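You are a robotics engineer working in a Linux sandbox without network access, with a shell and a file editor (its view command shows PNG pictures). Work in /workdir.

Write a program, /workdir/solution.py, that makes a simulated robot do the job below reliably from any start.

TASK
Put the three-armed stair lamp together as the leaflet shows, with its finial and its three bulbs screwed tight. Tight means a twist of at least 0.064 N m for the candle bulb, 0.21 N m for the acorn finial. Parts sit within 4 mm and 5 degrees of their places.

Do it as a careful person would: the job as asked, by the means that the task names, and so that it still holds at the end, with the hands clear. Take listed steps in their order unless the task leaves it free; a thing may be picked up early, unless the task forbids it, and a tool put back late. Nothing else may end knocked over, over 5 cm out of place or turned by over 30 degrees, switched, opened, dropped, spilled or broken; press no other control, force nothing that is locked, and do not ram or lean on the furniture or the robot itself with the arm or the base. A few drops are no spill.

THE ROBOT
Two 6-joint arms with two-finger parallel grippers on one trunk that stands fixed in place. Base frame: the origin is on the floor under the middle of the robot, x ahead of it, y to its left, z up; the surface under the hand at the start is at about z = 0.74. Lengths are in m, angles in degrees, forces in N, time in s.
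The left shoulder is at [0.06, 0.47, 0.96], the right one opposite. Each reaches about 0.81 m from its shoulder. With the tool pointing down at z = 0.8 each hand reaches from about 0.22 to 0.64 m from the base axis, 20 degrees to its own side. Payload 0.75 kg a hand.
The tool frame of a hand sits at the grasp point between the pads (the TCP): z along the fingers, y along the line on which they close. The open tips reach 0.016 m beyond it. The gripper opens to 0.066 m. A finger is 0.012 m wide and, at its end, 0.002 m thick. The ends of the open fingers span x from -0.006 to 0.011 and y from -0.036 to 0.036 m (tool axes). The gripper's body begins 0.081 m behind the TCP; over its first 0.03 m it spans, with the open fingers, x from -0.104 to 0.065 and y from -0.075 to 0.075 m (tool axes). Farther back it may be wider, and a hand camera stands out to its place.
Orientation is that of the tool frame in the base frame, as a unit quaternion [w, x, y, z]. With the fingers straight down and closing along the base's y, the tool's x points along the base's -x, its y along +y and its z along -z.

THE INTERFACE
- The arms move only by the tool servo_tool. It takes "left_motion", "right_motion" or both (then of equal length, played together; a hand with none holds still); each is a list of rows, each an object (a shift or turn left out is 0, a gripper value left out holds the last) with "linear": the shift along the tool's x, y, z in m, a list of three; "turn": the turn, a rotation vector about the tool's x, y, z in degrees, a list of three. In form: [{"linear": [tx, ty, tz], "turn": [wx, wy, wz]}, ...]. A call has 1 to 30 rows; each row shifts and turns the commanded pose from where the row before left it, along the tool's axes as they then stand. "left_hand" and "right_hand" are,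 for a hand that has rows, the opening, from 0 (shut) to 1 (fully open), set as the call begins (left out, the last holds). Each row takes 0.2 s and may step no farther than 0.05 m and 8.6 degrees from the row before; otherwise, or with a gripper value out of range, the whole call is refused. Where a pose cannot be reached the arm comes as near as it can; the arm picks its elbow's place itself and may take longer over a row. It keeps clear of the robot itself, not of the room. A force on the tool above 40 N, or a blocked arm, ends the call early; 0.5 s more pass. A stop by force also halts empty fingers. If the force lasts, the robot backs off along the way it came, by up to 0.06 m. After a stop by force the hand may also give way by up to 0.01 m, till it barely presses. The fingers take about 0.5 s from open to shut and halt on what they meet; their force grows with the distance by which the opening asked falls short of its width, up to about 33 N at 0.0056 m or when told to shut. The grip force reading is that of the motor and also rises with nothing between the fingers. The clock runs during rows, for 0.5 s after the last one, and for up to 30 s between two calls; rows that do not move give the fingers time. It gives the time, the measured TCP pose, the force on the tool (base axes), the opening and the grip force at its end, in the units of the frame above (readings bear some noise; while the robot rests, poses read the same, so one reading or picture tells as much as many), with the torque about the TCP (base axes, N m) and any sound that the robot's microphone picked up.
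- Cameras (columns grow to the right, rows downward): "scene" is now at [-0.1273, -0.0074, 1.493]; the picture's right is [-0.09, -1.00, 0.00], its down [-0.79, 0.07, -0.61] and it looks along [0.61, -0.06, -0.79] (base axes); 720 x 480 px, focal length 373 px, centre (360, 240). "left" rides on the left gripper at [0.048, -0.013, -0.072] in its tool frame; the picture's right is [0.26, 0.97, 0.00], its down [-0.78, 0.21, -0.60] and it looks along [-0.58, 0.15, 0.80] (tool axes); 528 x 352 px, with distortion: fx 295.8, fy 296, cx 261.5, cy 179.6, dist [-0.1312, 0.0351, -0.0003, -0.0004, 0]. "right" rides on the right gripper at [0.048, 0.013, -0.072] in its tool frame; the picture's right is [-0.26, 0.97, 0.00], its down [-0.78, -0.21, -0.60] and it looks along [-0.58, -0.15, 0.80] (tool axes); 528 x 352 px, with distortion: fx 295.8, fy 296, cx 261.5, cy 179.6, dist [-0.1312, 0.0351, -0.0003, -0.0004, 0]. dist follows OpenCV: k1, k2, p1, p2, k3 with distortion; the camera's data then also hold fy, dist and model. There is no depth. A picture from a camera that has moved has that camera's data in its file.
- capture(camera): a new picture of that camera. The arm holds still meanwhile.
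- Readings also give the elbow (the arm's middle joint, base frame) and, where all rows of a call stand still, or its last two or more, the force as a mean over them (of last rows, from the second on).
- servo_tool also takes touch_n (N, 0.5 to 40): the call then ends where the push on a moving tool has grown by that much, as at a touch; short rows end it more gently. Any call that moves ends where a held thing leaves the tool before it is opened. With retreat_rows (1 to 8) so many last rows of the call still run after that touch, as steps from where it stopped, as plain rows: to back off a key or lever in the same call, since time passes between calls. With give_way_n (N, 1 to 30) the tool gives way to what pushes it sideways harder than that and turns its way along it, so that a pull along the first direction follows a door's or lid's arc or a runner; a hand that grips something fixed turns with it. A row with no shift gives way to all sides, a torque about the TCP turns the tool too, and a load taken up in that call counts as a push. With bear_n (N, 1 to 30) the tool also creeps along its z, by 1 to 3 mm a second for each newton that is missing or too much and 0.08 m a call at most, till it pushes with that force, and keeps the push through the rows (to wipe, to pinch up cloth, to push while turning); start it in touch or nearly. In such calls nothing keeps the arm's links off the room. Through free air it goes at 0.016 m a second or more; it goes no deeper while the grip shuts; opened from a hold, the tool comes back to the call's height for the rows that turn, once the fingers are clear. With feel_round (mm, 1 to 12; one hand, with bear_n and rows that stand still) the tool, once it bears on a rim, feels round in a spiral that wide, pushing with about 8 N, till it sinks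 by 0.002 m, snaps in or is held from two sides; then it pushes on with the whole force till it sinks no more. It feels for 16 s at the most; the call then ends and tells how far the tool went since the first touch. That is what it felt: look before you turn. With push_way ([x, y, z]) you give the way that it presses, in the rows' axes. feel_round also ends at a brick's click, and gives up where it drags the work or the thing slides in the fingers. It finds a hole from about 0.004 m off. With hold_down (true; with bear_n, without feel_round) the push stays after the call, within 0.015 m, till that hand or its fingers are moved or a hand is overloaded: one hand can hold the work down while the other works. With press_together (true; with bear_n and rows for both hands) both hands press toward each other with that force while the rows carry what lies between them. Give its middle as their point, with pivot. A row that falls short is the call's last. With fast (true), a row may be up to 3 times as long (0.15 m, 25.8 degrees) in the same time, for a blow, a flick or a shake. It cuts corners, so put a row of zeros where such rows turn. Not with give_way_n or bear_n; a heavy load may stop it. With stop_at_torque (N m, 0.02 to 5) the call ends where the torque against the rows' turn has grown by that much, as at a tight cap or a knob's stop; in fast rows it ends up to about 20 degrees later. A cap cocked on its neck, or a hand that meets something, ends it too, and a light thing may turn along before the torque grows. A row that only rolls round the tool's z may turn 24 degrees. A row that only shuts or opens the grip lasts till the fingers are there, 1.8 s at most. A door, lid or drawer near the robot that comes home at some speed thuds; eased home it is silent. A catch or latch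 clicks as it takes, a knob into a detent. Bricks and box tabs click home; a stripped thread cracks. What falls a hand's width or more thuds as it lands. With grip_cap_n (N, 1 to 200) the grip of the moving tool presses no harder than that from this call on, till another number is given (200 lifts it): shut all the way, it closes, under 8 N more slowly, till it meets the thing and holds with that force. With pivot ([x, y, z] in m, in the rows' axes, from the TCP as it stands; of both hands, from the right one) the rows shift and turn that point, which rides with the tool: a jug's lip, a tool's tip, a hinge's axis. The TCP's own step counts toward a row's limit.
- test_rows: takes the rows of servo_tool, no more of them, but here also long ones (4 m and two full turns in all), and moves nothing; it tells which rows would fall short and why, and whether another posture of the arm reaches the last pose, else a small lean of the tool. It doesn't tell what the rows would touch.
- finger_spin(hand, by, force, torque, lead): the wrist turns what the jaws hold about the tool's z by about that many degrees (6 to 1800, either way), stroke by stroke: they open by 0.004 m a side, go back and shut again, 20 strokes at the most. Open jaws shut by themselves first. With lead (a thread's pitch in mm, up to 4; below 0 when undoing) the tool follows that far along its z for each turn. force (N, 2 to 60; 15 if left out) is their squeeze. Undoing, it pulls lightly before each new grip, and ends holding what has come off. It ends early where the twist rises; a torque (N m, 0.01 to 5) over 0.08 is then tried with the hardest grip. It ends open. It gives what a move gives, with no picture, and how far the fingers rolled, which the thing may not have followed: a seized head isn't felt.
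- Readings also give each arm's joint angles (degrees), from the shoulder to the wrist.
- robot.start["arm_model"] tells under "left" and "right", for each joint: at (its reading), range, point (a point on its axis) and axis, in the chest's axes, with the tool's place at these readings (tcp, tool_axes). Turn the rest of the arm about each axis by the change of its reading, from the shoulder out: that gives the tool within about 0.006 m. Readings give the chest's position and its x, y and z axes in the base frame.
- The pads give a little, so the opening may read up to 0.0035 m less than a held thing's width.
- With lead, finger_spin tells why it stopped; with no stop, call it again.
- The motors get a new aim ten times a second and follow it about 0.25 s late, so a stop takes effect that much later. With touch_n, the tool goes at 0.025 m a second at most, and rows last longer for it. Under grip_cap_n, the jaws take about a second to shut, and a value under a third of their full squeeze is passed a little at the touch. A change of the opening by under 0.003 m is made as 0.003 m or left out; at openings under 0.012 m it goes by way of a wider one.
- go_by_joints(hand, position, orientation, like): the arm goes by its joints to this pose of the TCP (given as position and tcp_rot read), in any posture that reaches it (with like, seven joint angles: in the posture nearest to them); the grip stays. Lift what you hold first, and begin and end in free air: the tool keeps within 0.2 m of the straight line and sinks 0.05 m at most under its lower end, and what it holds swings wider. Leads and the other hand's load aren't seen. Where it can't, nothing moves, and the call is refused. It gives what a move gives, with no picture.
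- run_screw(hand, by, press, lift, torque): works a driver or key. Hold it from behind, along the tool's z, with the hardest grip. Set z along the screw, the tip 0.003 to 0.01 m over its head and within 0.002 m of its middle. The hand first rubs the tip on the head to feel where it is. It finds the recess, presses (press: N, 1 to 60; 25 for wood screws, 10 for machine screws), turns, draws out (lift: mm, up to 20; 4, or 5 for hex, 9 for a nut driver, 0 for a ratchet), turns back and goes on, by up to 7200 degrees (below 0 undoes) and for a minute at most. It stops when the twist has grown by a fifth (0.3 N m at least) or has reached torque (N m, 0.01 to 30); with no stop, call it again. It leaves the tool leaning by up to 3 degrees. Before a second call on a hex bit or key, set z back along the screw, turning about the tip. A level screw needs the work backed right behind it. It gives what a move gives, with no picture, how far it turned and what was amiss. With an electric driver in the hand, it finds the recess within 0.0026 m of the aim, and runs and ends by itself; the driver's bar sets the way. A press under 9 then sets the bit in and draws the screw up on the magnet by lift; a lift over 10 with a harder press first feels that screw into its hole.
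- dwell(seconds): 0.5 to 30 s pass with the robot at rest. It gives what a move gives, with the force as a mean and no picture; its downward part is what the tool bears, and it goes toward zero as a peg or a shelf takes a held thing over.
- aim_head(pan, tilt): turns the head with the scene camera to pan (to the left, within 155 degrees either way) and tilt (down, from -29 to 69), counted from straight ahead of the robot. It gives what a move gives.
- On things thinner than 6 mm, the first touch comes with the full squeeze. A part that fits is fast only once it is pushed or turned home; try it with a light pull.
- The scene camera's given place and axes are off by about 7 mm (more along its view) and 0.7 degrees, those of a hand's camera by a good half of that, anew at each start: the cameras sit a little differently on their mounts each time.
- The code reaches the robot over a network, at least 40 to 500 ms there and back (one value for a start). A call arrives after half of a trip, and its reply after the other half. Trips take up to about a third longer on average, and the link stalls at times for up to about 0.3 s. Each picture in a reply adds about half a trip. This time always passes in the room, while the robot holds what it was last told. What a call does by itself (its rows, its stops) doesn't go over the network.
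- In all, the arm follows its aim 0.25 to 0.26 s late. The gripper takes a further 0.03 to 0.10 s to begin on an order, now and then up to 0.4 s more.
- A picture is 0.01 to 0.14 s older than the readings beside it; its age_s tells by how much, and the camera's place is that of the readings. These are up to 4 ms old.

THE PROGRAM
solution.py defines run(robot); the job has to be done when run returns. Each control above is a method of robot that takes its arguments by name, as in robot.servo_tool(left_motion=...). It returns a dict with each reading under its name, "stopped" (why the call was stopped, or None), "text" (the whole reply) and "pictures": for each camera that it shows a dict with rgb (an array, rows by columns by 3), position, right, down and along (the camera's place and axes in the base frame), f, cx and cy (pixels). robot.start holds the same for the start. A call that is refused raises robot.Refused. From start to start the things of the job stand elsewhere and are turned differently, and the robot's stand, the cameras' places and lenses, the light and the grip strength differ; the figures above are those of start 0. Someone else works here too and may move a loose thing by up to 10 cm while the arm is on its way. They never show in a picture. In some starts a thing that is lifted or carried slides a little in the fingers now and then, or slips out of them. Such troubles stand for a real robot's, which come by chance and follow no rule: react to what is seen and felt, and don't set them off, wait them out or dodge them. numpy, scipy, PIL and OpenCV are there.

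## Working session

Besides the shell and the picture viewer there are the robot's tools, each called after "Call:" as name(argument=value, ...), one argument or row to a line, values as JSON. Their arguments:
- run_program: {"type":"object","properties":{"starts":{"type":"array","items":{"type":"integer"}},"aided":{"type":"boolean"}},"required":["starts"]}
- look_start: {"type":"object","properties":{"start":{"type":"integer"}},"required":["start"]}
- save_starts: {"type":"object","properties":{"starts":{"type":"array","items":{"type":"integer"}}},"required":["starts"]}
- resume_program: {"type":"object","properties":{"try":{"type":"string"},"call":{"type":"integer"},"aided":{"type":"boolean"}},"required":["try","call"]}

Start 0 reads:
time: 0.0
left_position: [0.3414, 0.0905, 1.0189]
left_tcp_rot: [-0.008, 0.002, 1.0, 0.01]
left_contact_force: [0.1, 0.1, 0.4]
left_moment: [-0.02, 0.04, 0.0]
left_grip_width: 0.066
left_finger_force: 0.2
left_joint angles: [53.4, 24.3, 0.0, 63.9, 0.1, 93.2, 53.2]
left_elbow: [0.1661, 0.3268, 1.209]
right_position: [0.3542, -0.2208, 0.9983]
right_tcp_rot: [-0.008, -0.002, 1.0, -0.007]
right_contact_force: [0.5, -0.1, 0.0]
right_moment: [-0.01, 0.0, 0.0]
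right_grip_width: 0.066
right_finger_force: 0.0
right_joint angles: [40.3, 6.7, 0.0, 93.4, 0.0, 81.0, 40.0]
right_elbow: [0.1321, -0.4089, 1.251]
chest position: [0.0, -0.0001, 0.96]
chest axes: [[1.0, 0.0, 0.0], [0.0, 1.0, 0.0], [0.0, 0.0, 1.0]]
head pan, tilt: [-5.3, 52.1]
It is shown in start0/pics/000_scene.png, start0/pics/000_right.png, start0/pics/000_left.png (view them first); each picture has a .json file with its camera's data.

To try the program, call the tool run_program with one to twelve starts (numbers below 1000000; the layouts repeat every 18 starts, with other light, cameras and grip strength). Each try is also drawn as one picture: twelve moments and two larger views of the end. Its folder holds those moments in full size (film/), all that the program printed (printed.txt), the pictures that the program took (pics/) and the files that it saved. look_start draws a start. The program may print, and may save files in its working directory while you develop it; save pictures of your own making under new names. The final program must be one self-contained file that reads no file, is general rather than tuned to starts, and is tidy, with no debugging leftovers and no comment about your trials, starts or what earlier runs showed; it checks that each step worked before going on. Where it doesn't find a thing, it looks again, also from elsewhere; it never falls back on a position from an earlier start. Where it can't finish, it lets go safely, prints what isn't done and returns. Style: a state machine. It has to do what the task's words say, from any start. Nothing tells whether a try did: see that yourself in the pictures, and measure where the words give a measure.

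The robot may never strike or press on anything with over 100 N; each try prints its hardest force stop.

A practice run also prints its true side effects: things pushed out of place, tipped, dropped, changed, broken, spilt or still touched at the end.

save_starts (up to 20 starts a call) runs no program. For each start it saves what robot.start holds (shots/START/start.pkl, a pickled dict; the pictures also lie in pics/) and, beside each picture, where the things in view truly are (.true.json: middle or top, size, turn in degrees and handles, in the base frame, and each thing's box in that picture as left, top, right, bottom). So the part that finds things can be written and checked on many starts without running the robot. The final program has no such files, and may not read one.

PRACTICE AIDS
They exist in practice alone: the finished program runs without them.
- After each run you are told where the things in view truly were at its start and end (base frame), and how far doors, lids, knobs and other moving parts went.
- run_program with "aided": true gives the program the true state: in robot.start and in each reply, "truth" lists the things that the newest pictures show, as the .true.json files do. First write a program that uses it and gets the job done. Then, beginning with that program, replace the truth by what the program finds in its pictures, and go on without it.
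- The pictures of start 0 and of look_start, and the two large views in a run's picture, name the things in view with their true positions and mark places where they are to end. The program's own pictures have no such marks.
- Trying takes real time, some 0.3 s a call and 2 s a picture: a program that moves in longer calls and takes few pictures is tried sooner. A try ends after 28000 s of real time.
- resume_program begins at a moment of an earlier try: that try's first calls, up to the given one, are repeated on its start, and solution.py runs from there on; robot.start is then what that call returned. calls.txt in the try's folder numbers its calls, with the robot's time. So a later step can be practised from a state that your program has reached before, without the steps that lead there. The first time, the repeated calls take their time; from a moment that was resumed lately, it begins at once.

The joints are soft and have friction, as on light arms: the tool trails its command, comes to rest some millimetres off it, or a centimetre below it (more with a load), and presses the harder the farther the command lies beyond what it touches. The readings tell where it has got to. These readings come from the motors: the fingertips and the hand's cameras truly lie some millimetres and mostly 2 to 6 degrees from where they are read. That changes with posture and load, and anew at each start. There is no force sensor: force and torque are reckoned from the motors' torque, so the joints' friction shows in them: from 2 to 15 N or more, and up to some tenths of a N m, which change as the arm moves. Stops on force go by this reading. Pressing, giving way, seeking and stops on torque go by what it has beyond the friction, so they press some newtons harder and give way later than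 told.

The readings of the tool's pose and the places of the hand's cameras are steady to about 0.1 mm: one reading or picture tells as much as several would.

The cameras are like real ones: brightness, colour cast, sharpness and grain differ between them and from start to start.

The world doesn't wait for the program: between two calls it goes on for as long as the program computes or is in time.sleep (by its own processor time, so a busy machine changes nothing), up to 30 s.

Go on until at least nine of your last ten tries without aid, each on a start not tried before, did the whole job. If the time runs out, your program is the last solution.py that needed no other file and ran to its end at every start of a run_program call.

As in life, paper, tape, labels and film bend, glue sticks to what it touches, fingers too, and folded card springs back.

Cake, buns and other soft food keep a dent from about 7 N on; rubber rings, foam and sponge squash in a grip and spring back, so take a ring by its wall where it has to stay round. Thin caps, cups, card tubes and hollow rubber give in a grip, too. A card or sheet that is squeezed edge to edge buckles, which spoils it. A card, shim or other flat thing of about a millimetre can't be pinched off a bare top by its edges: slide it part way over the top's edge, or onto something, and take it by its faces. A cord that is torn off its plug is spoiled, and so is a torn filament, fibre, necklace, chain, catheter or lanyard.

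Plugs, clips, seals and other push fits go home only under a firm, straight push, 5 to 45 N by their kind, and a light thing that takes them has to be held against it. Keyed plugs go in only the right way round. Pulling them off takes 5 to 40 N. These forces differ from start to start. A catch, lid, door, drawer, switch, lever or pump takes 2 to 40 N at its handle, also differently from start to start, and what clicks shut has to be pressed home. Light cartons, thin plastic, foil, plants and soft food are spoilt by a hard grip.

```bash
cd /workdir; ls -laR . | head -50; cat start0/pics/*.json; nproc; free -g; python3 -c "import cv2, scipy, numpy; print(cv2.__version__, scipy.__version__, numpy.__version__)"; pip list 2>/dev/null
```

```text
.:
total 16
drwxr-xr-x  4 agent agent 4096 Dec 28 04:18 .
drwxr-xr-x 22 root  root  4096 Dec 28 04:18 ..
drwxr-xr-x  2 agent agent 4096 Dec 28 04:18 pics
drwxr-xr-x  3 agent agent 4096 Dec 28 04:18 start0

./pics:
total 8
drwxr-xr-x 2 agent agent 4096 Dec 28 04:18 .
drwxr-xr-x 4 agent agent 4096 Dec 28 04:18 ..

./start0:
total 12
drwxr-xr-x 3 agent agent 4096 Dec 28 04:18 .
drwxr-xr-x 4 agent agent 4096 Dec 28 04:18 ..
drwxr-xr-x 2 agent agent 4096 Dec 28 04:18 pics

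./start0/pics:
total 1156
drwxr-xr-x 2 agent agent   4096 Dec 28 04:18 .
drwxr-xr-x 3 agent agent   4096 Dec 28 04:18 ..
-rw-r--r-- 1 agent agent    278 Jan  1  1970 000_left.json
-rw-r--r-- 1 agent agent 287971 Jan  1  1970 000_left.png
-rw-r--r-- 1 agent agent    281 Jan  1  1970 000_right.json
-rw-r--r-- 1 agent agent 276356 Jan  1  1970 000_right.png
-rw-r--r-- 1 agent agent    200 Jan  1  1970 000_scene.json
-rw-r--r-- 1 agent agent 591991 Jan  1  1970 000_scene.png
{"position": [0.2945, 0.0761, 1.0912], "right": [-0.2532, 0.9672, 0.0216], "down": [0.7862, 0.1928, 0.5872], "along": [0.5637, 0.1657, -0.8092], "f": 295.8, "cx": 261.5, "cy": 179.6, "fy": 296.0, "dist": [-0.1312, 0.0351, -0.0003, -0.0004, 0], "model": "radial", "age_s": 0.037}{"position": [0.3077, -0.2078, 1.0722], "right": [0.2513, 0.9677, -0.0181], "down": [0.7863, -0.1932, 0.5868], "along": [0.5645, -0.1617, -0.8095], "f": 295.8, "cx": 261.5, "cy": 179.6, "fy": 296.0, "dist": [-0.1312, 0.0351, -0.0003, -0.0004, 0], "model": "radial", "age_s": 0.042}{"position": [-0.1273, -0.0074, 1.493], "right": [-0.0921, -0.9957, 0.0], "down": [-0.7854, 0.0726, -0.6148], "along": [0.6122, -0.0566, -0.7887], "f": 372.8, "cx": 360.0, "cy": 240.0, "age_s": 0.039}2
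               total        used        free      shared  buff/cache   available
Mem:               3           0           3           0           0           3
Swap:              0           0           0
4.12.0 1.16.1 2.3.5
```

View /workdir/start0/pics/000_scene.png

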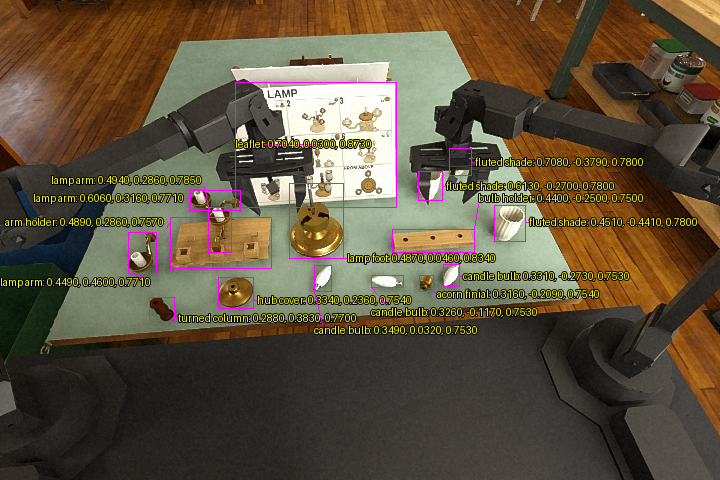

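View /workdir/start0/pics/000_right.png

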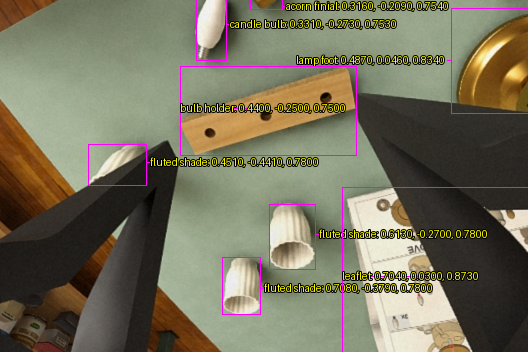

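View /workdir/start0/pics/000_left.png

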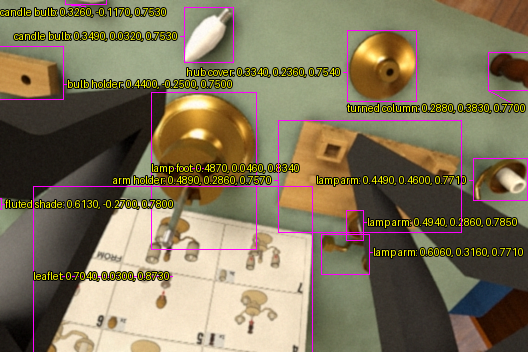

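Call:
save_starts(
  starts=[0,1,2,3,4,5,6,7,8,9,10,11,12,13,14,15,16,17],
)

```text
shots/0: start.pkl, pics/000_scene.true.json, pics/000_right.true.json, pics/000_left.true.json
shots/1: start.pkl, pics/000_scene.true.json, pics/000_right.true.json, pics/000_left.true.json
shots/2: start.pkl, pics/000_scene.true.json, pics/000_right.true.json, pics/000_left.true.json
shots/3: start.pkl, pics/000_scene.true.json, pics/000_right.true.json, pics/000_left.true.json
shots/4: start.pkl, pics/000_scene.true.json, pics/000_right.true.json, pics/000_left.true.json
shots/5: start.pkl, pics/000_scene.true.json, pics/000_right.true.json, pics/000_left.true.json
shots/6: start.pkl, pics/000_scene.true.json, pics/000_right.true.json, pics/000_left.true.json
shots/7: start.pkl, pics/000_scene.true.json, pics/000_right.true.json, pics/000_left.true.json
shots/8: start.pkl, pics/000_scene.true.json, pics/000_right.true.json, pics/000_left.true.json
shots/9: start.pkl, pics/000_scene.true.json, pics/000_right.true.json, pics/000_left.true.json
shots/10: start.pkl, pics/000_scene.true.json, pics/000_right.true.json, pics/000_left.true.json
shots/11: start.pkl, pics/000_scene.true.json, pics/000_right.true.json, pics/000_left.true.json
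shots/12: start.pkl, pics/000_scene.true.json, pics/000_right.true.json, pics/000_left.true.json
shots/13: start.pkl, pics/000_scene.true.json, pics/000_right.true.json, pics/000_left.true.json
shots/14: start.pkl, pics/000_scene.true.json, pics/000_right.true.json, pics/000_left.true.json
shots/15: start.pkl, pics/000_scene.true.json, pics/000_right.true.json, pics/000_left.true.json
shots/16: start.pkl, pics/000_scene.true.json, pics/000_right.true.json, pics/000_left.true.json
shots/17: start.pkl, pics/000_scene.true.json, pics/000_right.true.json, pics/000_left.true.json
```

```bash
cd /workdir; ls -la shots/0 shots/0/pics; cat shots/0/pics/000_scene.true.json; python3 -c "
import pickle
s=pickle.load(open('shots/0/start.pkl','rb'))
for k,v in s.items():
    if k=='pictures':
        for c,p in v.items(): print(c,{a:(b.shape if a=='rgb' else b) for a,b in p.items()})
    else: print(k,':',v)
"; which gcc g++ cc clang; python3 -V
```

```text
shots/0:
total 2120
drwxr-xr-x  3 agent agent    4096 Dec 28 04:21 .
drwxr-xr-x 20 agent agent    4096 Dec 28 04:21 ..
drwxr-xr-x  2 agent agent    4096 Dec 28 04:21 pics
-rw-r--r--  1 agent agent 2156893 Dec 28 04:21 start.pkl

shots/0/pics:
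total 1168
drwxr-xr-x 2 agent agent   4096 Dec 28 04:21 .
drwxr-xr-x 3 agent agent   4096 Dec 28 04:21 ..
-rw-r--r-- 1 agent agent    278 Jan  1  1970 000_left.json
-rw-r--r-- 1 agent agent 280727 Jan  1  1970 000_left.png
-rw-r--r-- 1 agent agent   2621 Jan  1  1970 000_left.true.json
-rw-r--r-- 1 agent agent    281 Jan  1  1970 000_right.json
-rw-r--r-- 1 agent agent 276127 Jan  1  1970 000_right.png
-rw-r--r-- 1 agent agent   2515 Jan  1  1970 000_right.true.json
-rw-r--r-- 1 agent agent    200 Jan  1  1970 000_scene.json
-rw-r--r-- 1 agent agent 601468 Jan  1  1970 000_scene.png
-rw-r--r-- 1 agent agent   2753 Jan  1  1970 000_scene.true.json
{"time_s": 0.0, "things": [{"name": "lamp foot", "centre": [0.487, 0.046, 0.834], "size": [0.14, 0.14, 0.188], "yaw": 165.0, "tilt": 0, "foot_top_z": [0.74, 0.928], "box": [289, 183, 343, 258]}, {"name": "lamp arm", "centre": [0.449, 0.46, 0.771], "size": [0.122, 0.052, 0.066], "yaw": -177.0, "tilt": 0, "foot_top_z": [0.738, 0.805], "box": [128, 232, 156, 273]}, {"name": "fluted shade", "centre": [0.613, -0.27, 0.78], "size": [0.06, 0.057, 0.08], "yaw": 29.0, "tilt": 0, "foot_top_z": [0.74, 0.82], "box": [418, 171, 442, 200]}, {"name": "lamp arm", "centre": [0.494, 0.286, 0.785], "size": [0.122, 0.052, 0.066], "yaw": 1.0, "tilt": 3, "foot_top_z": [0.749, 0.822], "box": [208, 207, 231, 252]}, {"name": "fluted shade", "centre": [0.708, -0.379, 0.78], "size": [0.06, 0.057, 0.08], "yaw": -138.0, "tilt": 0, "foot_top_z": [0.74, 0.82], "box": [449, 148, 471, 175]}, {"name": "lamp arm", "centre": [0.606, 0.316, 0.771], "size": [0.122, 0.052, 0.066], "yaw": 85.0, "tilt": 0, "foot_top_z": [0.738, 0.805], "box": [190, 190, 240, 210]}, {"name": "fluted shade", "centre": [0.451, -0.441, 0.78], "size": [0.06, 0.057, 0.08], "yaw": 42.0, "tilt":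 0, "foot_top_z": [0.74, 0.82], "box": [494, 205, 525, 241]}, {"name": "hub cover", "centre": [0.334, 0.236, 0.754], "size": [0.078, 0.078, 0.028], "yaw": -26.0, "tilt": 0, "foot_top_z": [0.74, 0.768], "box": [218, 277, 253, 308]}, {"name": "turned column", "centre": [0.288, 0.383, 0.77], "size": [0.027, 0.027, 0.06], "yaw": -8.0, "tilt": 0, "foot_top_z": [0.74, 0.8], "box": [149, 297, 174, 321]}, {"name": "candle bulb", "centre": [0.349, 0.032, 0.753], "size": [0.027, 0.027, 0.074], "yaw": -142.0, "tilt": 86, "foot_top_z": [0.735, 0.771], "box": [314, 265, 331, 291]}, {"name": "candle bulb", "centre": [0.326, -0.117, 0.753], "size": [0.027, 0.027, 0.074], "yaw": -102.0, "tilt": 86, "foot_top_z": [0.737, 0.769], "box": [371, 275, 403, 287]}, {"name": "candle bulb", "centre": [0.331, -0.273, 0.753], "size": [0.027, 0.027, 0.074], "yaw": -106.0, "tilt": 86, "foot_top_z": [0.735, 0.771], "box": [443, 264, 459, 286]}, {"name": "acorn finial", "centre": [0.316, -0.209, 0.754], "size": [0.029, 0.029, 0.038], "yaw": -31.0, "tilt": 90, "foot_top_z": [0.74, 0.769], "box": [419, 275, 433, 291]}, {"name": "bulb holder", "centre": [0.44, -0.25, 0.75], "size": [0.2, 0.044, 0.02], "yaw": -90.0, "tilt": 0, "foot_top_z": [0.74, 0.76], "box": [392, 229, 474, 252]}, {"name": "arm holder", "centre": [0.489, 0.286, 0.757], "size": [0.236, 0.138, 0.035], "yaw": -89.0, "tilt": 0, "foot_top_z": [0.74, 0.775], "box": [170, 217, 271, 268]}, {"name": "leaflet", "centre": [0.704, 0.03, 0.873], "size": [0.42, 0.193, 0.265], "yaw": -90.0, "tilt": 0, "foot_top_z": [0.74, 1.005], "box": [235, 82, 396, 207]}]}stopped : None
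text : time: 0.0
left_position: [0.3414, 0.0905, 1.0189]
left_tcp_rot: [-0.008, 0.002, 1.0, 0.01]
left_contact_force: [0.1, 0.1, 0.4]
left_moment: [-0.02, 0.04, 0.0]
left_grip_width: 0.066
left_finger_force: 0.2
left_joint angles: [53.4, 24.3, 0.0, 63.9, 0.1, 93.2, 53.2]
left_elbow: [0.1661, 0.3268, 1.209]
right_position: [0.3542, -0.2208, 0.9983]
right_tcp_rot: [-0.008, -0.002, 1.0, -0.007]
right_contact_force: [0.5, -0.1, 0.0]
right_moment: [-0.01, 0.0, 0.0]
right_grip_width: 0.066
right_finger_force: 0.0
right_joint angles: [40.3, 6.7, 0.0, 93.4, 0.0, 81.0, 40.0]
right_elbow: [0.1321, -0.4089, 1.251]
chest position: [0.0, -0.0001, 0.96]
chest axes: [[1.0, 0.0, 0.0], [0.0, 1.0, 0.0], [0.0, 0.0, 1.0]]
head pan, tilt: [-5.3, 52.1]
time : 0.0
left_position : [0.3414, 0.0905, 1.0189]
left_tcp_rot : [-0.008, 0.002, 1.0, 0.01]
left_contact_force : [0.1, 0.1, 0.4]
left_moment : [-0.02, 0.04, 0.0]
left_grip_width : 0.066
left_finger_force : 0.2
left_joint angles : [53.4, 24.3, 0.0, 63.9, 0.1, 93.2, 53.2]
left_elbow : [0.1661, 0.3268, 1.209]
right_position : [0.3542, -0.2208, 0.9983]
right_tcp_rot : [-0.008, -0.002, 1.0, -0.007]
right_contact_force : [0.5, -0.1, 0.0]
right_moment : [-0.01, 0.0, 0.0]
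right_grip_width : 0.066
right_finger_force : 0.0
right_joint angles : [40.3, 6.7, 0.0, 93.4, 0.0, 81.0, 40.0]
right_elbow : [0.1321, -0.4089, 1.251]
chest position : [0.0, -0.0001, 0.96]
chest axes : [[1.0, 0.0, 0.0], [0.0, 1.0, 0.0], [0.0, 0.0, 1.0]]
head pan, tilt : [-5.3, 52.1]
scene {'position': array([-0.1273, -0.0074,  1.493 ]), 'right': array([-0.0921, -0.9957,  0.    ]), 'down': array([-0.7854,  0.0726, -0.6148]), 'along': array([ 0.6122, -0.0566, -0.7887]), 'f': 372.8, 'cx': 360.0, 'cy': 240.0, 'age_s': 0.039, 'rgb': (480, 720, 3)}
right {'position': array([ 0.3077, -0.2078,  1.0722]), 'right': array([ 0.2513,  0.9677, -0.0181]), 'down': array([ 0.7863, -0.1932,  0.5868]), 'along': array([ 0.5645, -0.1617, -0.8095]), 'f': 295.8, 'cx': 261.5, 'cy': 179.6, 'fy': 296.0, 'dist': array([-0.1312,  0.0351, -0.0003, -0.0004,  0.    ]), 'model': 'radial', 'age_s': 0.042, 'rgb': (352, 528, 3)}
left {'position': array([0.2945, 0.0761, 1.0912]), 'right': array([-0.2532,  0.9672,  0.0216]), 'down': array([0.7862, 0.1928, 0.5872]), 'along': array([ 0.5637,  0.1657, -0.8092]), 'f': 295.8, 'cx': 261.5, 'cy': 179.6, 'fy': 296.0, 'dist': array([-0.1312,  0.0351, -0.0003, -0.0004,  0.    ]), 'model': 'radial', 'age_s': 0.037, 'rgb': (352, 528, 3)}
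arm_model : {'left': {'at': [53.4, 24.26, 0.0, 63.9, 0.08, 93.25, 53.17], 'range': [[-175.0, 175.0], [-104.0, 70.0], [0.0, 0.0], [2.0, 178.0], [-175.0, 175.0], [-105.0, 126.0], [-175.0, 175.0]], 'point': [[0.06, 0.47, -0.048], [0.06, 0.47, 0.0], [0.06, 0.47, 0.0], [0.1659, 0.3274, 0.249], [0.285, 0.167, 0.2554], [0.3446, 0.0867, 0.2587], [0.343, 0.0887, 0.1539]], 'axis': [[0.0, 0.0, -1.0], [0.8028, 0.5962, 0.0], [0.0, 0.0, 0.0], [0.8028, 0.5962, 0.0], [-0.5959, 0.8024, -0.0321], [0.8029, 0.5962, -0.0015], [0.0158, -0.0189, 0.9997]], 'slides': [False, False, False, False, False, False, False], 'tcp': [0.3415, 0.0905, 0.059], 'tool_axes': [[-0.9999, 0.0032, 0.0151], [0.0035, 0.9998, 0.0188], [-0.0151, 0.0189, -0.9997]]}, 'right': {'at': [40.29, 6.72, 0.0, 93.42, -0.01, 81.03, 40.03], 'range': [[-175.0, 175.0], [-104.0, 70.0], [0.0, 0.0], [2.0, 178.0], [-175.0, 175.0], [-105.0, 126.0], [-175.0, 175.0]], 'point': [[0.06, -0.47, -0.048], [0.06, -0.47, 0.0], [0.06, -0.47, 0.0], [0.1319, -0.409, 0.291], [0.2821, -0.2817, 0.2557], [0.3571, -0.2181, 0.2381], [0.3555, -0.2195, 0.1334]], 'axis': [[0.0, 0.0, 1.0], [-0.6467, 0.7628, 0.0], [0.0, 0.0, 0.0], [-0.6467, 0.7628, 0.0], [0.7508, 0.6366, -0.1762], [-0.6467, 0.7627, -0.0002], [-0.0156, -0.0135, -0.9998]], 'slides': [False, False, False, False, False, False, False], 'tcp': [0.3541, -0.2208, 0.0384], 'tool_axes': [[-0.9999, -0.0036, 0.0148], [-0.0038, 0.9999, -0.0134], [-0.0148, -0.0135, -0.9998]]}}
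Python 3.13.15which: no gcc in (/usr/local/sbin:/usr/local/bin:/usr/sbin:/usr/bin:/sbin:/bin)
which: no g++ in (/usr/local/sbin:/usr/local/bin:/usr/sbin:/usr/bin:/sbin:/bin)
which: no cc in (/usr/local/sbin:/usr/local/bin:/usr/sbin:/usr/bin:/sbin:/bin)
which: no clang in (/usr/local/sbin:/usr/local/bin:/usr/sbin:/usr/bin:/sbin:/bin)
```

```bash
cd /workdir; mkdir -p tmp; python3 -c "
import cv2, numpy as np
ims=[cv2.imread(f'shots/{i}/pics/000_scene.png')[20:360,40:680] for i in range(18)]
for k in range(3):
    a=ims[6*k:6*k+6]
    cv2.imwrite(f'tmp/m{k}.png',np.vstack([np.hstack(a[0:2]),np.hstack(a[2:4]),np.hstack(a[4:6])]))
"
python3 - <<'E'
import json
for i in range(18):
    t=json.load(open(f'/workdir/shots/{i}/pics/000_scene.true.json'))['things']
    print(i, '; '.join(f"{x['name'].split()[-1][:4] if 'holder' not in x['name'] else x['name'][:1]+'H'} {x['centre'][0]:.2f},{x['centre'][1]:.2f},{x['centre'][2]*1000:.0f} y{x['yaw']:.0f}"+(f" t{x['tilt']}" if x['tilt'] else '') for x in t))
E
```

```text
0 foot 0.49,0.05,834 y165; arm 0.45,0.46,771 y-177; shad 0.61,-0.27,780 y29; arm 0.49,0.29,785 y1 t3; shad 0.71,-0.38,780 y-138; arm 0.61,0.32,771 y85; shad 0.45,-0.44,780 y42; cove 0.33,0.24,754 y-26; colu 0.29,0.38,770 y-8; bulb 0.35,0.03,753 y-142 t86; bulb 0.33,-0.12,753 y-102 t86; bulb 0.33,-0.27,753 y-106 t86; fini 0.32,-0.21,754 y-31 t90; bH 0.44,-0.25,750 y-90; aH 0.49,0.29,757 y-89; leaf 0.70,0.03,873 y-90
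1 foot 0.42,0.01,834 y-83; arm 0.49,0.49,771 y-86; shad 0.32,-0.25,780 y109; arm 0.61,0.33,771 y-104; shad 0.42,-0.48,780 y-167; arm 0.34,0.34,771 y-9; shad 0.65,-0.29,780 y163; cove 0.33,0.21,754 y173; colu 0.39,0.47,770 y95; bulb 0.34,-0.35,753 y-113 t86; bulb 0.51,-0.18,753 y-121 t86; bulb 0.32,-0.13,753 y-10 t86; fini 0.54,0.05,754 y158 t90; bH 0.44,-0.25,750 y-90; aH 0.46,0.30,757 y-89; leaf 0.70,0.03,873 y-90
2 foot 0.50,0.07,834 y-180; arm 0.50,0.44,771 y-147; shad 0.32,-0.11,780 y-110; arm 0.51,0.30,779 y-13; shad 0.52,-0.21,780 y-102; arm 0.32,0.21,771 y-109; shad 0.58,-0.11,780 y35; cove 0.34,0.41,754 y-26; colu 0.36,0.51,770 y24; bulb 0.36,-0.03,753 y-73 t86; bulb 0.30,-0.24,753 y-59 t86; bulb 0.30,0.08,753 y163 t86; fini 0.58,-0.31,754 y26 t90; bH 0.44,-0.15,750 y-90; aH 0.49,0.28,757 y-84; leaf 0.69,0.16,873 y-89
3 foot 0.48,-0.06,834 y-175; arm 0.53,0.47,771 y132; shad 0.59,-0.43,780 y-66; arm 0.50,0.31,785 y-3 t3; shad 0.32,-0.21,780 y-28; arm 0.49,0.23,785 y-3 t3; shad 0.47,-0.44,780 y-93; cove 0.39,0.11,754 y29; colu 0.35,0.35,770 y-175; bulb 0.33,-0.09,753 y153 t86; bulb 0.61,-0.32,753 y-8 t86; bulb 0.33,-0.36,753 y149 t86; fini 0.62,-0.23,754 y-15 t90; bH 0.44,-0.25,750 y-90; aH 0.49,0.31,757 y-93
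4 foot 0.50,0.12,834 y-96; arm 0.53,0.59,771 y-83; shad 0.53,-0.03,780 y49; arm 0.52,0.43,779 y-98; shad 0.33,-0.23,780 y-43; arm 0.39,0.54,771 y48; shad 0.60,-0.13,780 y178; cove 0.33,0.31,754 y-3; colu 0.43,0.26,770 y-61; bulb 0.37,-0.01,753 y-69 t86; bulb 0.36,-0.10,753 y-87 t86; bulb 0.46,-0.32,753 y140 t86; fini 0.53,-0.17,754 y4 t90; bH 0.44,-0.15,750 y-90; aH 0.47,0.42,757 y-94
5 foot 0.51,0.11,834 y178; arm 0.34,0.50,771 y-71; shad 0.55,-0.23,780 y77; arm 0.49,0.50,771 y180; shad 0.34,-0.34,780 y-90; arm 0.36,0.28,771 y90; shad 0.67,-0.25,780 y-138; cove 0.32,0.15,754 y170; colu 0.39,0.37,770 y85; bulb 0.35,-0.24,753 y157 t86; bulb 0.41,-0.02,753 y159 t86; bulb 0.55,-0.36,753 y33 t86; fini 0.32,-0.10,754 y56 t90; bH 0.44,-0.20,750 y-90; aH 0.49,0.35,757 y-90; leaf 0.70,0.11,873 y-90
6 foot 0.49,-0.01,834 y-99; arm 0.42,0.46,759 y-101 t57; shad 0.58,-0.20,780 y145; arm 0.58,0.42,771 y168; shad 0.34,-0.21,780 y-61; arm 0.51,0.21,785 y2 t3; shad 0.48,-0.45,780 y-169; cove 0.36,0.25,754 y-149; colu 0.31,0.39,770 y160; bulb 0.32,-0.36,753 y103 t86; bulb 0.53,-0.32,753 y-10 t86; bulb 0.33,-0.04,753 y-89 t86; fini 0.33,0.10,754 y144 t90; aH 0.51,0.29,757 y-88; bH 0.44,-0.25,750 y-90; leaf 0.69,0.13,873 y-89
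7 foot 0.52,0.15,834 y-9; arm 0.63,0.54,771 y-162; shad 0.57,-0.05,780 y-132; arm 0.41,0.30,771 y23; shad 0.56,-0.31,780 y-179; arm 0.47,0.57,771 y-31; shad 0.40,-0.15,780 y168; cove 0.38,0.15,754 y89; colu 0.40,0.42,770 y-34; bulb 0.41,-0.07,753 y-103 t86; bulb 0.43,0.01,753 y-66 t86; bulb 0.36,0.03,753 y70 t86; fini 0.49,0.02,754 y-180 t90; bH 0.49,-0.15,750 y-90; aH 0.54,0.40,757 y-91
8 foot 0.43,0.14,834 y19; arm 0.54,0.52,763 y-33 t67; shad 0.30,-0.30,780 y53; arm 0.46,0.43,785 y-6 t3; shad 0.43,-0.36,780 y-46; arm 0.45,0.35,785 y-6 t3; shad 0.58,-0.21,780 y-167; cove 0.29,0.31,754 y-52; colu 0.31,0.50,770 y174; bulb 0.48,-0.21,753 y137 t86; bulb 0.41,-0.28,753 y-77 t86; bulb 0.27,0.05,753 y135 t86; fini 0.31,-0.17,754 y39 t90; bH 0.39,-0.15,750 y-90; leaf 0.65,0.13,873 y-90; aH 0.45,0.43,757 y-96
9 foot 0.50,0.07,834 y-100; arm 0.44,0.51,771 y42; shad 0.53,-0.13,780 y11; arm 0.47,0.34,785 y-16 t3; shad 0.42,-0.42,780 y-81; arm 0.45,0.26,785 y-16 t3; shad 0.69,-0.34,780 y-44; cove 0.33,0.02,754 y-82; colu 0.61,0.38,770 y-19; bulb 0.63,-0.23,753 y-69 t86; bulb 0.38,-0.09,753 y72 t86; bulb 0.52,-0.33,753 y49 t86; fini 0.31,-0.21,754 y9 t90; bH 0.44,-0.25,750 y-90; aH 0.47,0.34,757 y-106
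10 foot 0.51,0.00,834 y15; arm 0.61,0.45,771 y81; shad 0.64,-0.41,780 y10; arm 0.55,0.28,779 y-3; shad 0.60,-0.15,780 y125; arm 0.38,0.46,771 y-2; shad 0.71,-0.27,780 y-140; cove 0.40,0.16,754 y4; colu 0.59,0.14,770 y32; bulb 0.48,-0.38,753 y-81 t86; bulb 0.60,-0.32,753 y67 t86; bulb 0.41,-0.25,753 y-130 t86; fini 0.39,0.03,754 y-123 t90; bH 0.49,-0.25,750 y-90; aH 0.51,0.34,757 y-90
11 foot 0.41,0.09,834 y88; arm 0.49,0.47,763 y-72 t47; shad 0.36,-0.08,780 y3; arm 0.51,0.32,785 y-1 t3; shad 0.55,-0.21,780 y153; arm 0.51,0.24,785 y-1 t3; shad 0.35,-0.42,780 y53; cove 0.35,0.27,754 y-93; colu 0.29,0.09,770 y-70; bulb 0.48,-0.02,753 y-102 t86; bulb 0.46,-0.07,753 y138 t86; bulb 0.73,-0.26,753 y132 t86; fini 0.35,-0.20,754 y28 t90; bH 0.44,-0.25,750 y-90; aH 0.50,0.32,757 y-91
12 foot 0.41,0.08,834 y115; arm 0.43,0.54,771 y-140; shad 0.26,-0.12,780 y-97; arm 0.44,0.37,785 y-6 t3; shad 0.58,-0.22,780 y-152; arm 0.54,0.48,771 y-85; shad 0.29,-0.27,780 y153; cove 0.29,0.35,754 y-104; colu 0.28,0.25,770 y36; bulb 0.51,-0.36,753 y-180 t86; bulb 0.26,-0.00,753 y108 t86; bulb 0.49,-0.23,753 y167 t86; fini 0.35,-0.36,754 y-91 t90; bH 0.39,-0.20,750 y-90; leaf 0.64,0.08,873 y-92; aH 0.43,0.37,757 y-96
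13 foot 0.49,0.11,834 y-99; arm 0.56,0.50,779 y-92; shad 0.34,0.03,780 y-22; arm 0.35,0.28,771 y-129; shad 0.33,-0.26,780 y63; arm 0.52,0.28,779 y4 t1; shad 0.56,-0.06,780 y-90; cove 0.31,0.14,754 y-87; colu 0.35,0.42,770 y72; bulb 0.47,-0.04,753 y172 t86; bulb 0.34,-0.07,753 y-15 t86; bulb 0.34,-0.15,753 y-65 t86; fini 0.46,-0.39,754 y-22 t90; bH 0.44,-0.20,750 y-90; aH 0.50,0.39,757 y-83; leaf 0.70,0.08,873 y-90
14 foot 0.48,-0.00,834 y156; arm 0.52,0.42,771 y166; shad 0.52,-0.15,780 y-123; arm 0.51,0.29,785 y-3 t3; shad 0.52,-0.31,780 y-3; arm 0.52,0.20,765 y133 t64; shad 0.35,-0.18,780 y-178; cove 0.35,0.25,754 y81; colu 0.33,0.43,770 y95; bulb 0.72,-0.29,753 y-75 t86; bulb 0.32,0.06,753 y-146 t86; bulb 0.33,-0.33,753 y114 t86; fini 0.58,-0.23,754 y-31 t90; aH 0.51,0.29,757 y-93; bH 0.44,-0.25,750 y-90; leaf 0.70,0.02,873 y-90
15 foot 0.45,0.07,834 y4; arm 0.32,0.45,771 y-10; shad 0.31,-0.09,780 y114; arm 0.45,0.34,785 y0 t3; shad 0.27,-0.31,780 y-42; arm 0.45,0.17,759 y174 t90; shad 0.62,-0.35,780 y56; cove 0.27,0.20,754 y-171; colu 0.46,0.57,770 y90; bulb 0.45,-0.05,753 y-109 t86; bulb 0.58,-0.20,753 y-20 t86; bulb 0.41,-0.37,753 y-109 t86; fini 0.38,-0.05,754 y-99 t90; aH 0.44,0.34,757 y-90; leaf 0.65,0.08,873 y-90; bH 0.39,-0.20,750 y-90
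16 foot 0.47,0.02,834 y-4; arm 0.49,0.46,771 y104; shad 0.35,-0.12,780 y-75; arm 0.53,0.26,779 y64; shad 0.58,-0.27,780 y-172; arm 0.36,0.44,771 y21; shad 0.38,-0.40,780 y-89; cove 0.34,0.27,754 y-157; colu 0.30,0.10,770 y32; bulb 0.65,-0.39,753 y136 t86; bulb 0.55,-0.16,753 y-31 t86; bulb 0.31,-0.28,753 y93 t86; fini 0.33,0.00,754 y106 t90; bH 0.44,-0.25,750 y-90; aH 0.49,0.30,757 y-90
17 foot 0.38,-0.10,834 y-90; arm 0.49,0.42,771 y-13; shad 0.51,-0.13,780 y-63; arm 0.49,0.04,771 y-171; shad 0.71,-0.31,780 y-50; arm 0.48,0.19,785 y-1 t3; shad 0.56,-0.33,780 y129; cove 0.33,0.07,754 y82; colu 0.33,0.16,770 y176; bulb 0.33,-0.30,753 y-87 t86; bulb 0.60,-0.43,753 y126 t86; bulb 0.37,-0.41,753 y139 t86; fini 0.33,-0.21,754 y-93 t90; bH 0.44,-0.30,750 y-90; aH 0.48,0.27,757 y-91; leaf 0.68,0.02,873 y-93
```

View /workdir/tmp/m0.png

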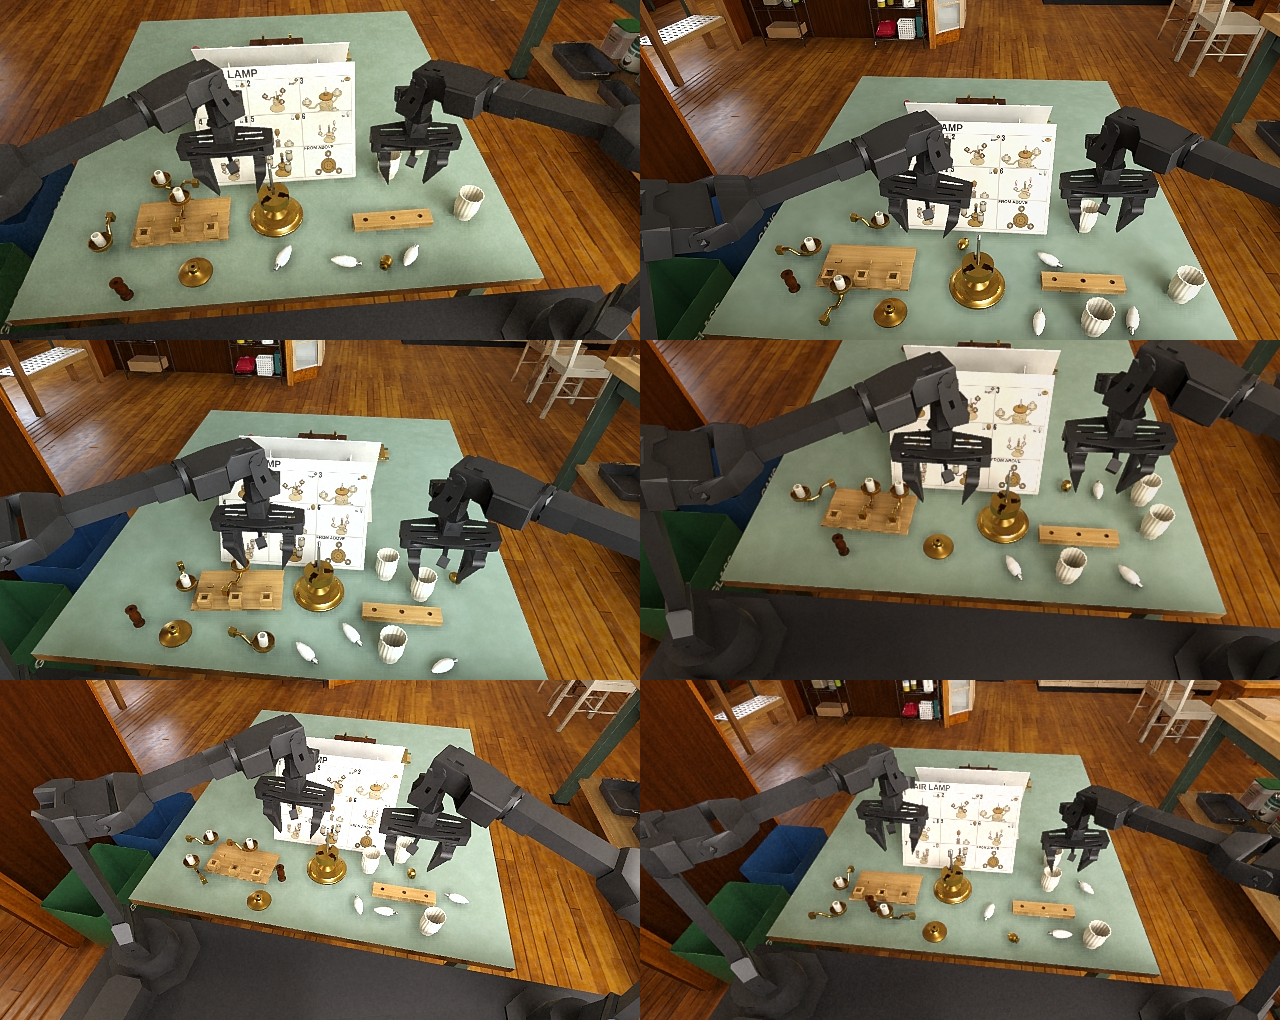

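Call:
look_start(
  start=6,
)

```text
time: 0.0
left_position: [0.3401, 0.0942, 1.0106]
left_tcp_rot: [-0.007, 0.003, 1.0, 0.01]
left_contact_force: [-0.4, 0.7, 0.4]
left_moment: [0.02, -0.01, -0.02]
left_grip_width: 0.066
left_finger_force: 0.1
left_joint angles: [53.3, 23.4, 0.0, 66.9, 0.0, 91.2, 52.9]
left_elbow: [0.1639, 0.331, 1.212]
right_position: [0.3028, -0.1827, 1.1006]
right_tcp_rot: [-0.007, -0.003, 1.0, -0.008]
right_contact_force: [0.0, 0.2, -0.5]
right_moment: [0.0, -0.01, -0.02]
right_grip_width: 0.066
right_finger_force: 0.0
right_joint angles: [49.8, 4.7, 0.0, 76.4, 0.0, 100.1, 49.5]
right_elbow: [0.1139, -0.4059, 1.2539]
chest position: [-0.0001, 0.0001, 0.9602]
chest axes: [[1.0, 0.0, 0.0], [0.0, 1.0, 0.0], [0.0, 0.0, 1.0]]
head pan, tilt: [-6.4, 44.2]
pictures: runs/002_start6/pics/000_scene.png, runs/002_start6/pics/000_right.png, runs/002_start6/pics/000_left.png
```

View /workdir/runs/002_start6/pics/000_scene.png

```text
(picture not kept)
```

```bash
cd /workdir; mkdir -p dev; cat > dev/base0.py <<'E'
import numpy as np, cv2, pickle, time
from scipy.spatial.transform import Rotation as Rot
np.set_printoptions(precision=4, suppress=True, linewidth=200)
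def q2R(q): return Rot.from_quat([q[1],q[2],q[3],q[0]]).as_matrix()
def R2q(R):
    q=Rot.from_matrix(R).as_quat(); return [float(q[3]),float(q[0]),float(q[1]),float(q[2])]
def rot(ax,deg): 
    ax=np.array(ax,float); return Rot.from_rotvec(ax/np.linalg.norm(ax)*np.radians(deg)).as_matrix()
DOWN=np.diag([-1.,1,-1])
class Bot:
    def __init__(s,robot):
        s.r=robot; s.last=robot.start; s.log=[]
        s.cmd={h:s.pose(h) for h in('left','right')}
    def pose(s,h): return np.array(s.last[h+'_position']),q2R(s.last[h+'_tcp_rot'])
    def rows(s,h,p,R,step=0.04,ang=8):
        p0,R0=s.cmd[h]
        rv=Rot.from_matrix(R0.T@R).as_rotvec()
        n=int(max(1,np.ceil(np.linalg.norm(p-p0)/step),np.ceil(np.degrees(np.linalg.norm(rv))/ang)))
        out=[];Rc=R0
        for i in range(n):
            out.append({'linear':(Rc.T@(p-p0)/n).tolist(),'turn':(np.degrees(rv)/n).tolist()})
            Rc=Rc@Rot.from_rotvec(rv/n).as_matrix()
        return out
    def move(s,h,p,R,step=0.04,grip=None,**kw):
        p=np.array(p,float)
        rows=s.rows(h,p,R,step)
        if grip is not None: kw[h+'_hand']=grip
        for i in range(0,len(rows),30):
            s.last=s.r.servo_tool(**{h+'_motion':rows[i:i+30]},**kw)
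        s.cmd[h]=(p,R)
        pm,Rm=s.pose(h)
        print(h,'t',s.last['time'],'cmd',p,'err mm',(pm-p)*1000,'deg',np.degrees(Rot.from_matrix(Rm@R.T).as_rotvec()).round(1),'F',s.last[h+'_contact_force'],s.last['stopped'],list(s.last.get('pictures',{})), s.last[h+'_joint angles'])
        return s.last
    def cap(s,c):
        r=s.r.capture(camera=c); s.log.append(r); return r
    def save(s): pickle.dump(s.log,open('log.pkl','wb'))
E
cat > dev/e1.py <<'E'
def run(robot):
    b=Bot(robot)
    b.move('left',[0.3,0.35,1.05],DOWN)
    print(b.last['text']); print(b.last.keys())
    r=b.cap('scene'); print(r['text']); print(r.keys())
    for y,z in((0.03,0.98),(0.12,1.0),(0.02,1.0),(-0.08,1.0)):
        R=rot([0,1,0],-25)@DOWN
        x=0.50 if z<0.99 else 0.57
        b.move('right',[x,y,z],R)
        b.cap('right')
    for y in (-0.08,0.02,0.12):
        b.move('right',[0.6,y,0.97],rot([0,1,0],-10)@DOWN)
        b.cap('right')
    b.save()
E
cat dev/base0.py dev/e1.py > solution.py
```

```text
(no output)
```

Call:
run_program(
  starts=[0],
  aided=true,
)

```text
start 0: the program ran to its end; ended at 15 s after 16 calls; force stops 0; side effects: none; picture: runs/003_start0/film.png
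truly, at the start (base frame, m): lamp foot middle [0.487, 0.046, 0.834], turned 165.0 degrees; lamp arm middle [0.449, 0.46, 0.771], turned -177.0 degrees; fluted shade middle [0.613, -0.27, 0.78], turned 29.0 degrees; lamp arm middle [0.494, 0.286, 0.785], turned 1.0 degrees; fluted shade middle [0.708, -0.379, 0.78], turned -138.0 degrees; lamp arm middle [0.606, 0.316, 0.771], turned 85.0 degrees; fluted shade middle [0.451, -0.441, 0.78], turned 42.0 degrees; hub cover middle [0.334, 0.236, 0.754], turned -26.0 degrees; turned column middle [0.288, 0.383, 0.77], turned -8.0 degrees; candle bulb middle [0.349, 0.032, 0.753], turned -142.0 degrees; candle bulb middle [0.326, -0.117, 0.753], turned -102.0 degrees; candle bulb middle [0.331, -0.273, 0.753], turned -106.0 degrees; acorn finial middle [0.316, -0.209, 0.754], turned -31.0 degrees; bulb holder middle [0.44, -0.25, 0.75], turned -90.0 degrees; arm holder middle [0.489, 0.286, 0.757], turned -89.0 degrees; leaflet middle [0.704, 0.03, 0.873], turned -90.0 degrees
truly, at the end (base frame, m): lamp foot middle [0.487, 0.046, 0.834], turned 165.0 degrees; lamp arm middle [0.449, 0.46, 0.771], turned -177.0 degrees; fluted shade middle [0.613, -0.27, 0.78], turned 29.0 degrees; lamp arm middle [0.494, 0.286, 0.785], turned 1.0 degrees; fluted shade middle [0.708, -0.379, 0.78], turned -138.0 degrees; lamp arm middle [0.606, 0.316, 0.771], turned 85.0 degrees; fluted shade middle [0.451, -0.441, 0.78], turned 42.0 degrees; hub cover middle [0.334, 0.236, 0.754], turned -26.0 degrees; turned column middle [0.288, 0.383, 0.77], turned -8.0 degrees; candle bulb middle [0.349, 0.032, 0.753], turned -142.0 degrees; candle bulb middle [0.326, -0.117, 0.753], turned -102.0 degrees; candle bulb middle [0.331, -0.273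, 0.753], turned -106.0 degrees; acorn finial middle [0.316, -0.209, 0.754], turned -31.0 degrees; leaflet middle [0.704, 0.03, 0.873], turned -90.0 degrees; bulb holder middle [0.44, -0.25, 0.75], turned -90.0 degrees; arm holder middle [0.489, 0.286, 0.757], turned -89.0 degrees
g [-0.5 -0.1  0.3] F [2.1, -1.1, 0.6] None [] [26.7, -17.1, 0.0, 109.9, 0.4, 86.9, 26.9]
time: 2.0
left_position: [0.3002, 0.3477, 1.0499]
left_tcp_rot: [0.001, -0.003, 1.0, -0.004]
left_contact_force: [2.1, -1.1, 0.6]
left_moment: [-0.01, -0.03, 0.04]
left_grip_width: 0.066
left_finger_force: 0.0
left_joint angles: [26.7, -17.1, 0.0, 109.9, 0.4, 86.9, 26.9]
left_elbow: [0.0321, 0.4841, 1.264]
right_position: [0.3546, -0.2204, 0.998]
right_tcp_rot: [-0.006, -0.002, 1.0, -0.006]
right_contact_force: [-0.1, 0.4, 0.0]
right_moment: [0.02, 0.04, 0.0]
right_grip_width: 0.066
right_finger_force: 0.1
right_joint angles: [40.3, 6.7, 0.0, 93.5, 0.0, 80.8, 40.0]
right_elbow: [0.1321, -0.4089, 1.251]
left joints allow a turn about the tool's z of: [200.0, -140.0]
chest position: [0.0, -0.0001, 0.96]
chest axes: [[1.0, 0.0, 0.0], [0.0, 1.0, 0.0], [0.0, 0.0, 1.0]]
head pan, tilt: [-5.3, 52.1]
dict_keys(['stopped', 'text', 'time', 'left_position', 'left_tcp_rot', 'left_contact_force', 'left_moment', 'left_grip_width', 'left_finger_force', 'left_joint angles', 'left_elbow', 'right_position', 'right_tcp_rot', 'right_contact_force', 'right_moment', 'right_grip_width', 'right_finger_force', 'right_joint angles', 'right_elbow', "left joints allow a turn about the tool's z of", 'chest position', 'chest axes', 'head pan, tilt', 'truth', 'pictures'])
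taken
dict_keys(['stopped', 'text', 'taken', 'truth', 'pictures'])
right t 4.7 cmd [0.5  0.03 0.98] err mm [-28.5 -49.5   3.5] deg [-0.3  5.1 -0.2] F [-1.1, -2.3, 0.2] None [] [52.8, 56.9, 0.0, 14.2, -16.1, 96.6, 49.2]
right t 6.0 cmd [0.57 0.12 1.  ] err mm [ -98.5 -139.5  -16.6] deg [-0.3  5.1 -0.2] F [-0.2, -0.4, -0.1] None [] [52.8, 56.9, 0.0, 14.2, -16.1, 96.6, 49.2]
right t 8.0 cmd [0.57 0.02 1.  ] err mm [ -97.  -140.5  -23.7] deg [-0.6  5.4 -0.4] F [3.1, 3.2, 1.1] None [] [45.5, 28.5, 0.0, 67.4, -15.1, 71.4, 48.9]
right t 9.6 cmd [ 0.57 -0.08  1.  ] err mm [ -96.3 -139.9  -22.3] deg [-0.3  5.5 -0.3] F [3.1, 2.3, -1.1] None [] [35.9, 15.3, 0.0, 87.8, -13.2, 61.9, 40.8]
right t 11.2 cmd [ 0.6  -0.08  0.97] err mm [-102.4 -142.7  -19.3] deg [0.1 4.8 0. ] F [-3.1, -1.8, 0.3] None [] [30.5, 27.5, 0.0, 71.9, -2.6, 76.2, 31.0]
right t 12.9 cmd [0.6  0.02 0.97] err mm [-101.4 -143.3  -20.1] deg [0.2 5.3 0.4] F [-4.4, -3.2, -0.5] None [] [39.3, 42.3, 0.0, 46.3, -2.8, 87.6, 39.0]
right t 14.6 cmd [0.6  0.12 0.97] err mm [-101.9 -198.   -20.4] deg [-0.   5.2  0.5] F [-1.4, -1.8, 1.0] None [] [42.9, 58.9, 0.0, 14.6, -3.3, 102.9, 41.6]
```

```bash
cd /workdir; ls runs/003_start0 runs/003_start0/*/; cat runs/003_start0/calls.txt | cut -c1-200; python3 -c "
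import cv2,glob,numpy as np
fs=sorted(glob.glob('runs/003_start0/pics/*right.png'))
print(fs)
ims=[cv2.imread(f)[::-1,::-1] for f in fs][1:]
cv2.imwrite('tmp/a.png',cv2.resize(np.vstack([np.hstack([ims[0],ims[6]])]),None,fx=1.5,fy=1.5,interpolation=cv2.INTER_CUBIC))
f=sorted(glob.glob('runs/003_start0/pics/*scene.png'))[-1]
cv2.imwrite('tmp/b.png',cv2.resize(cv2.imread(f)[70:270,220:420],None,fx=5,fy=5,interpolation=cv2.INTER_CUBIC))
"
```

```text
runs/003_start0:
calls.txt
film
film.png
log.pkl
pics
printed.txt
solution.py

runs/003_start0/film/:
00_0s.png
01_0s.png
02_2s.png
03_2s.png
04_2s.png
05_8s.png
06_8s.png
07_13s.png
08_13s.png
09_13s.png
10_15s.png
11_15s.png

runs/003_start0/pics/:
000_left.json
000_left.png
000_right.json
000_right.png
000_scene.json
000_scene.png
002_scene.json
002_scene.png
004_right.json
004_right.png
006_right.json
006_right.png
009_right.json
009_right.png
011_right.json
011_right.png
013_right.json
013_right.png
015_right.json
015_right.png
018_right.json
018_right.png
1 2.0 s servo_tool
2 2.3 s capture
3 4.7 s servo_tool
4 5.0 s capture
5 6.0 s servo_tool
6 6.3 s capture
7 8.0 s servo_tool
8 8.2 s capture
9 9.6 s servo_tool
10 9.9 s capture
11 11.2 s servo_tool
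12 11.5 s capture
13 12.9 s servo_tool
14 13.2 s capture
15 14.6 s servo_tool
16 14.9 s capture
['runs/003_start0/pics/000_right.png', 'runs/003_start0/pics/004_right.png', 'runs/003_start0/pics/006_right.png', 'runs/003_start0/pics/009_right.png', 'runs/003_start0/pics/011_right.png', 'runs/003_start0/pics/013_right.png', 'runs/003_start0/pics/015_right.png', 'runs/003_start0/pics/018_right.png']
```

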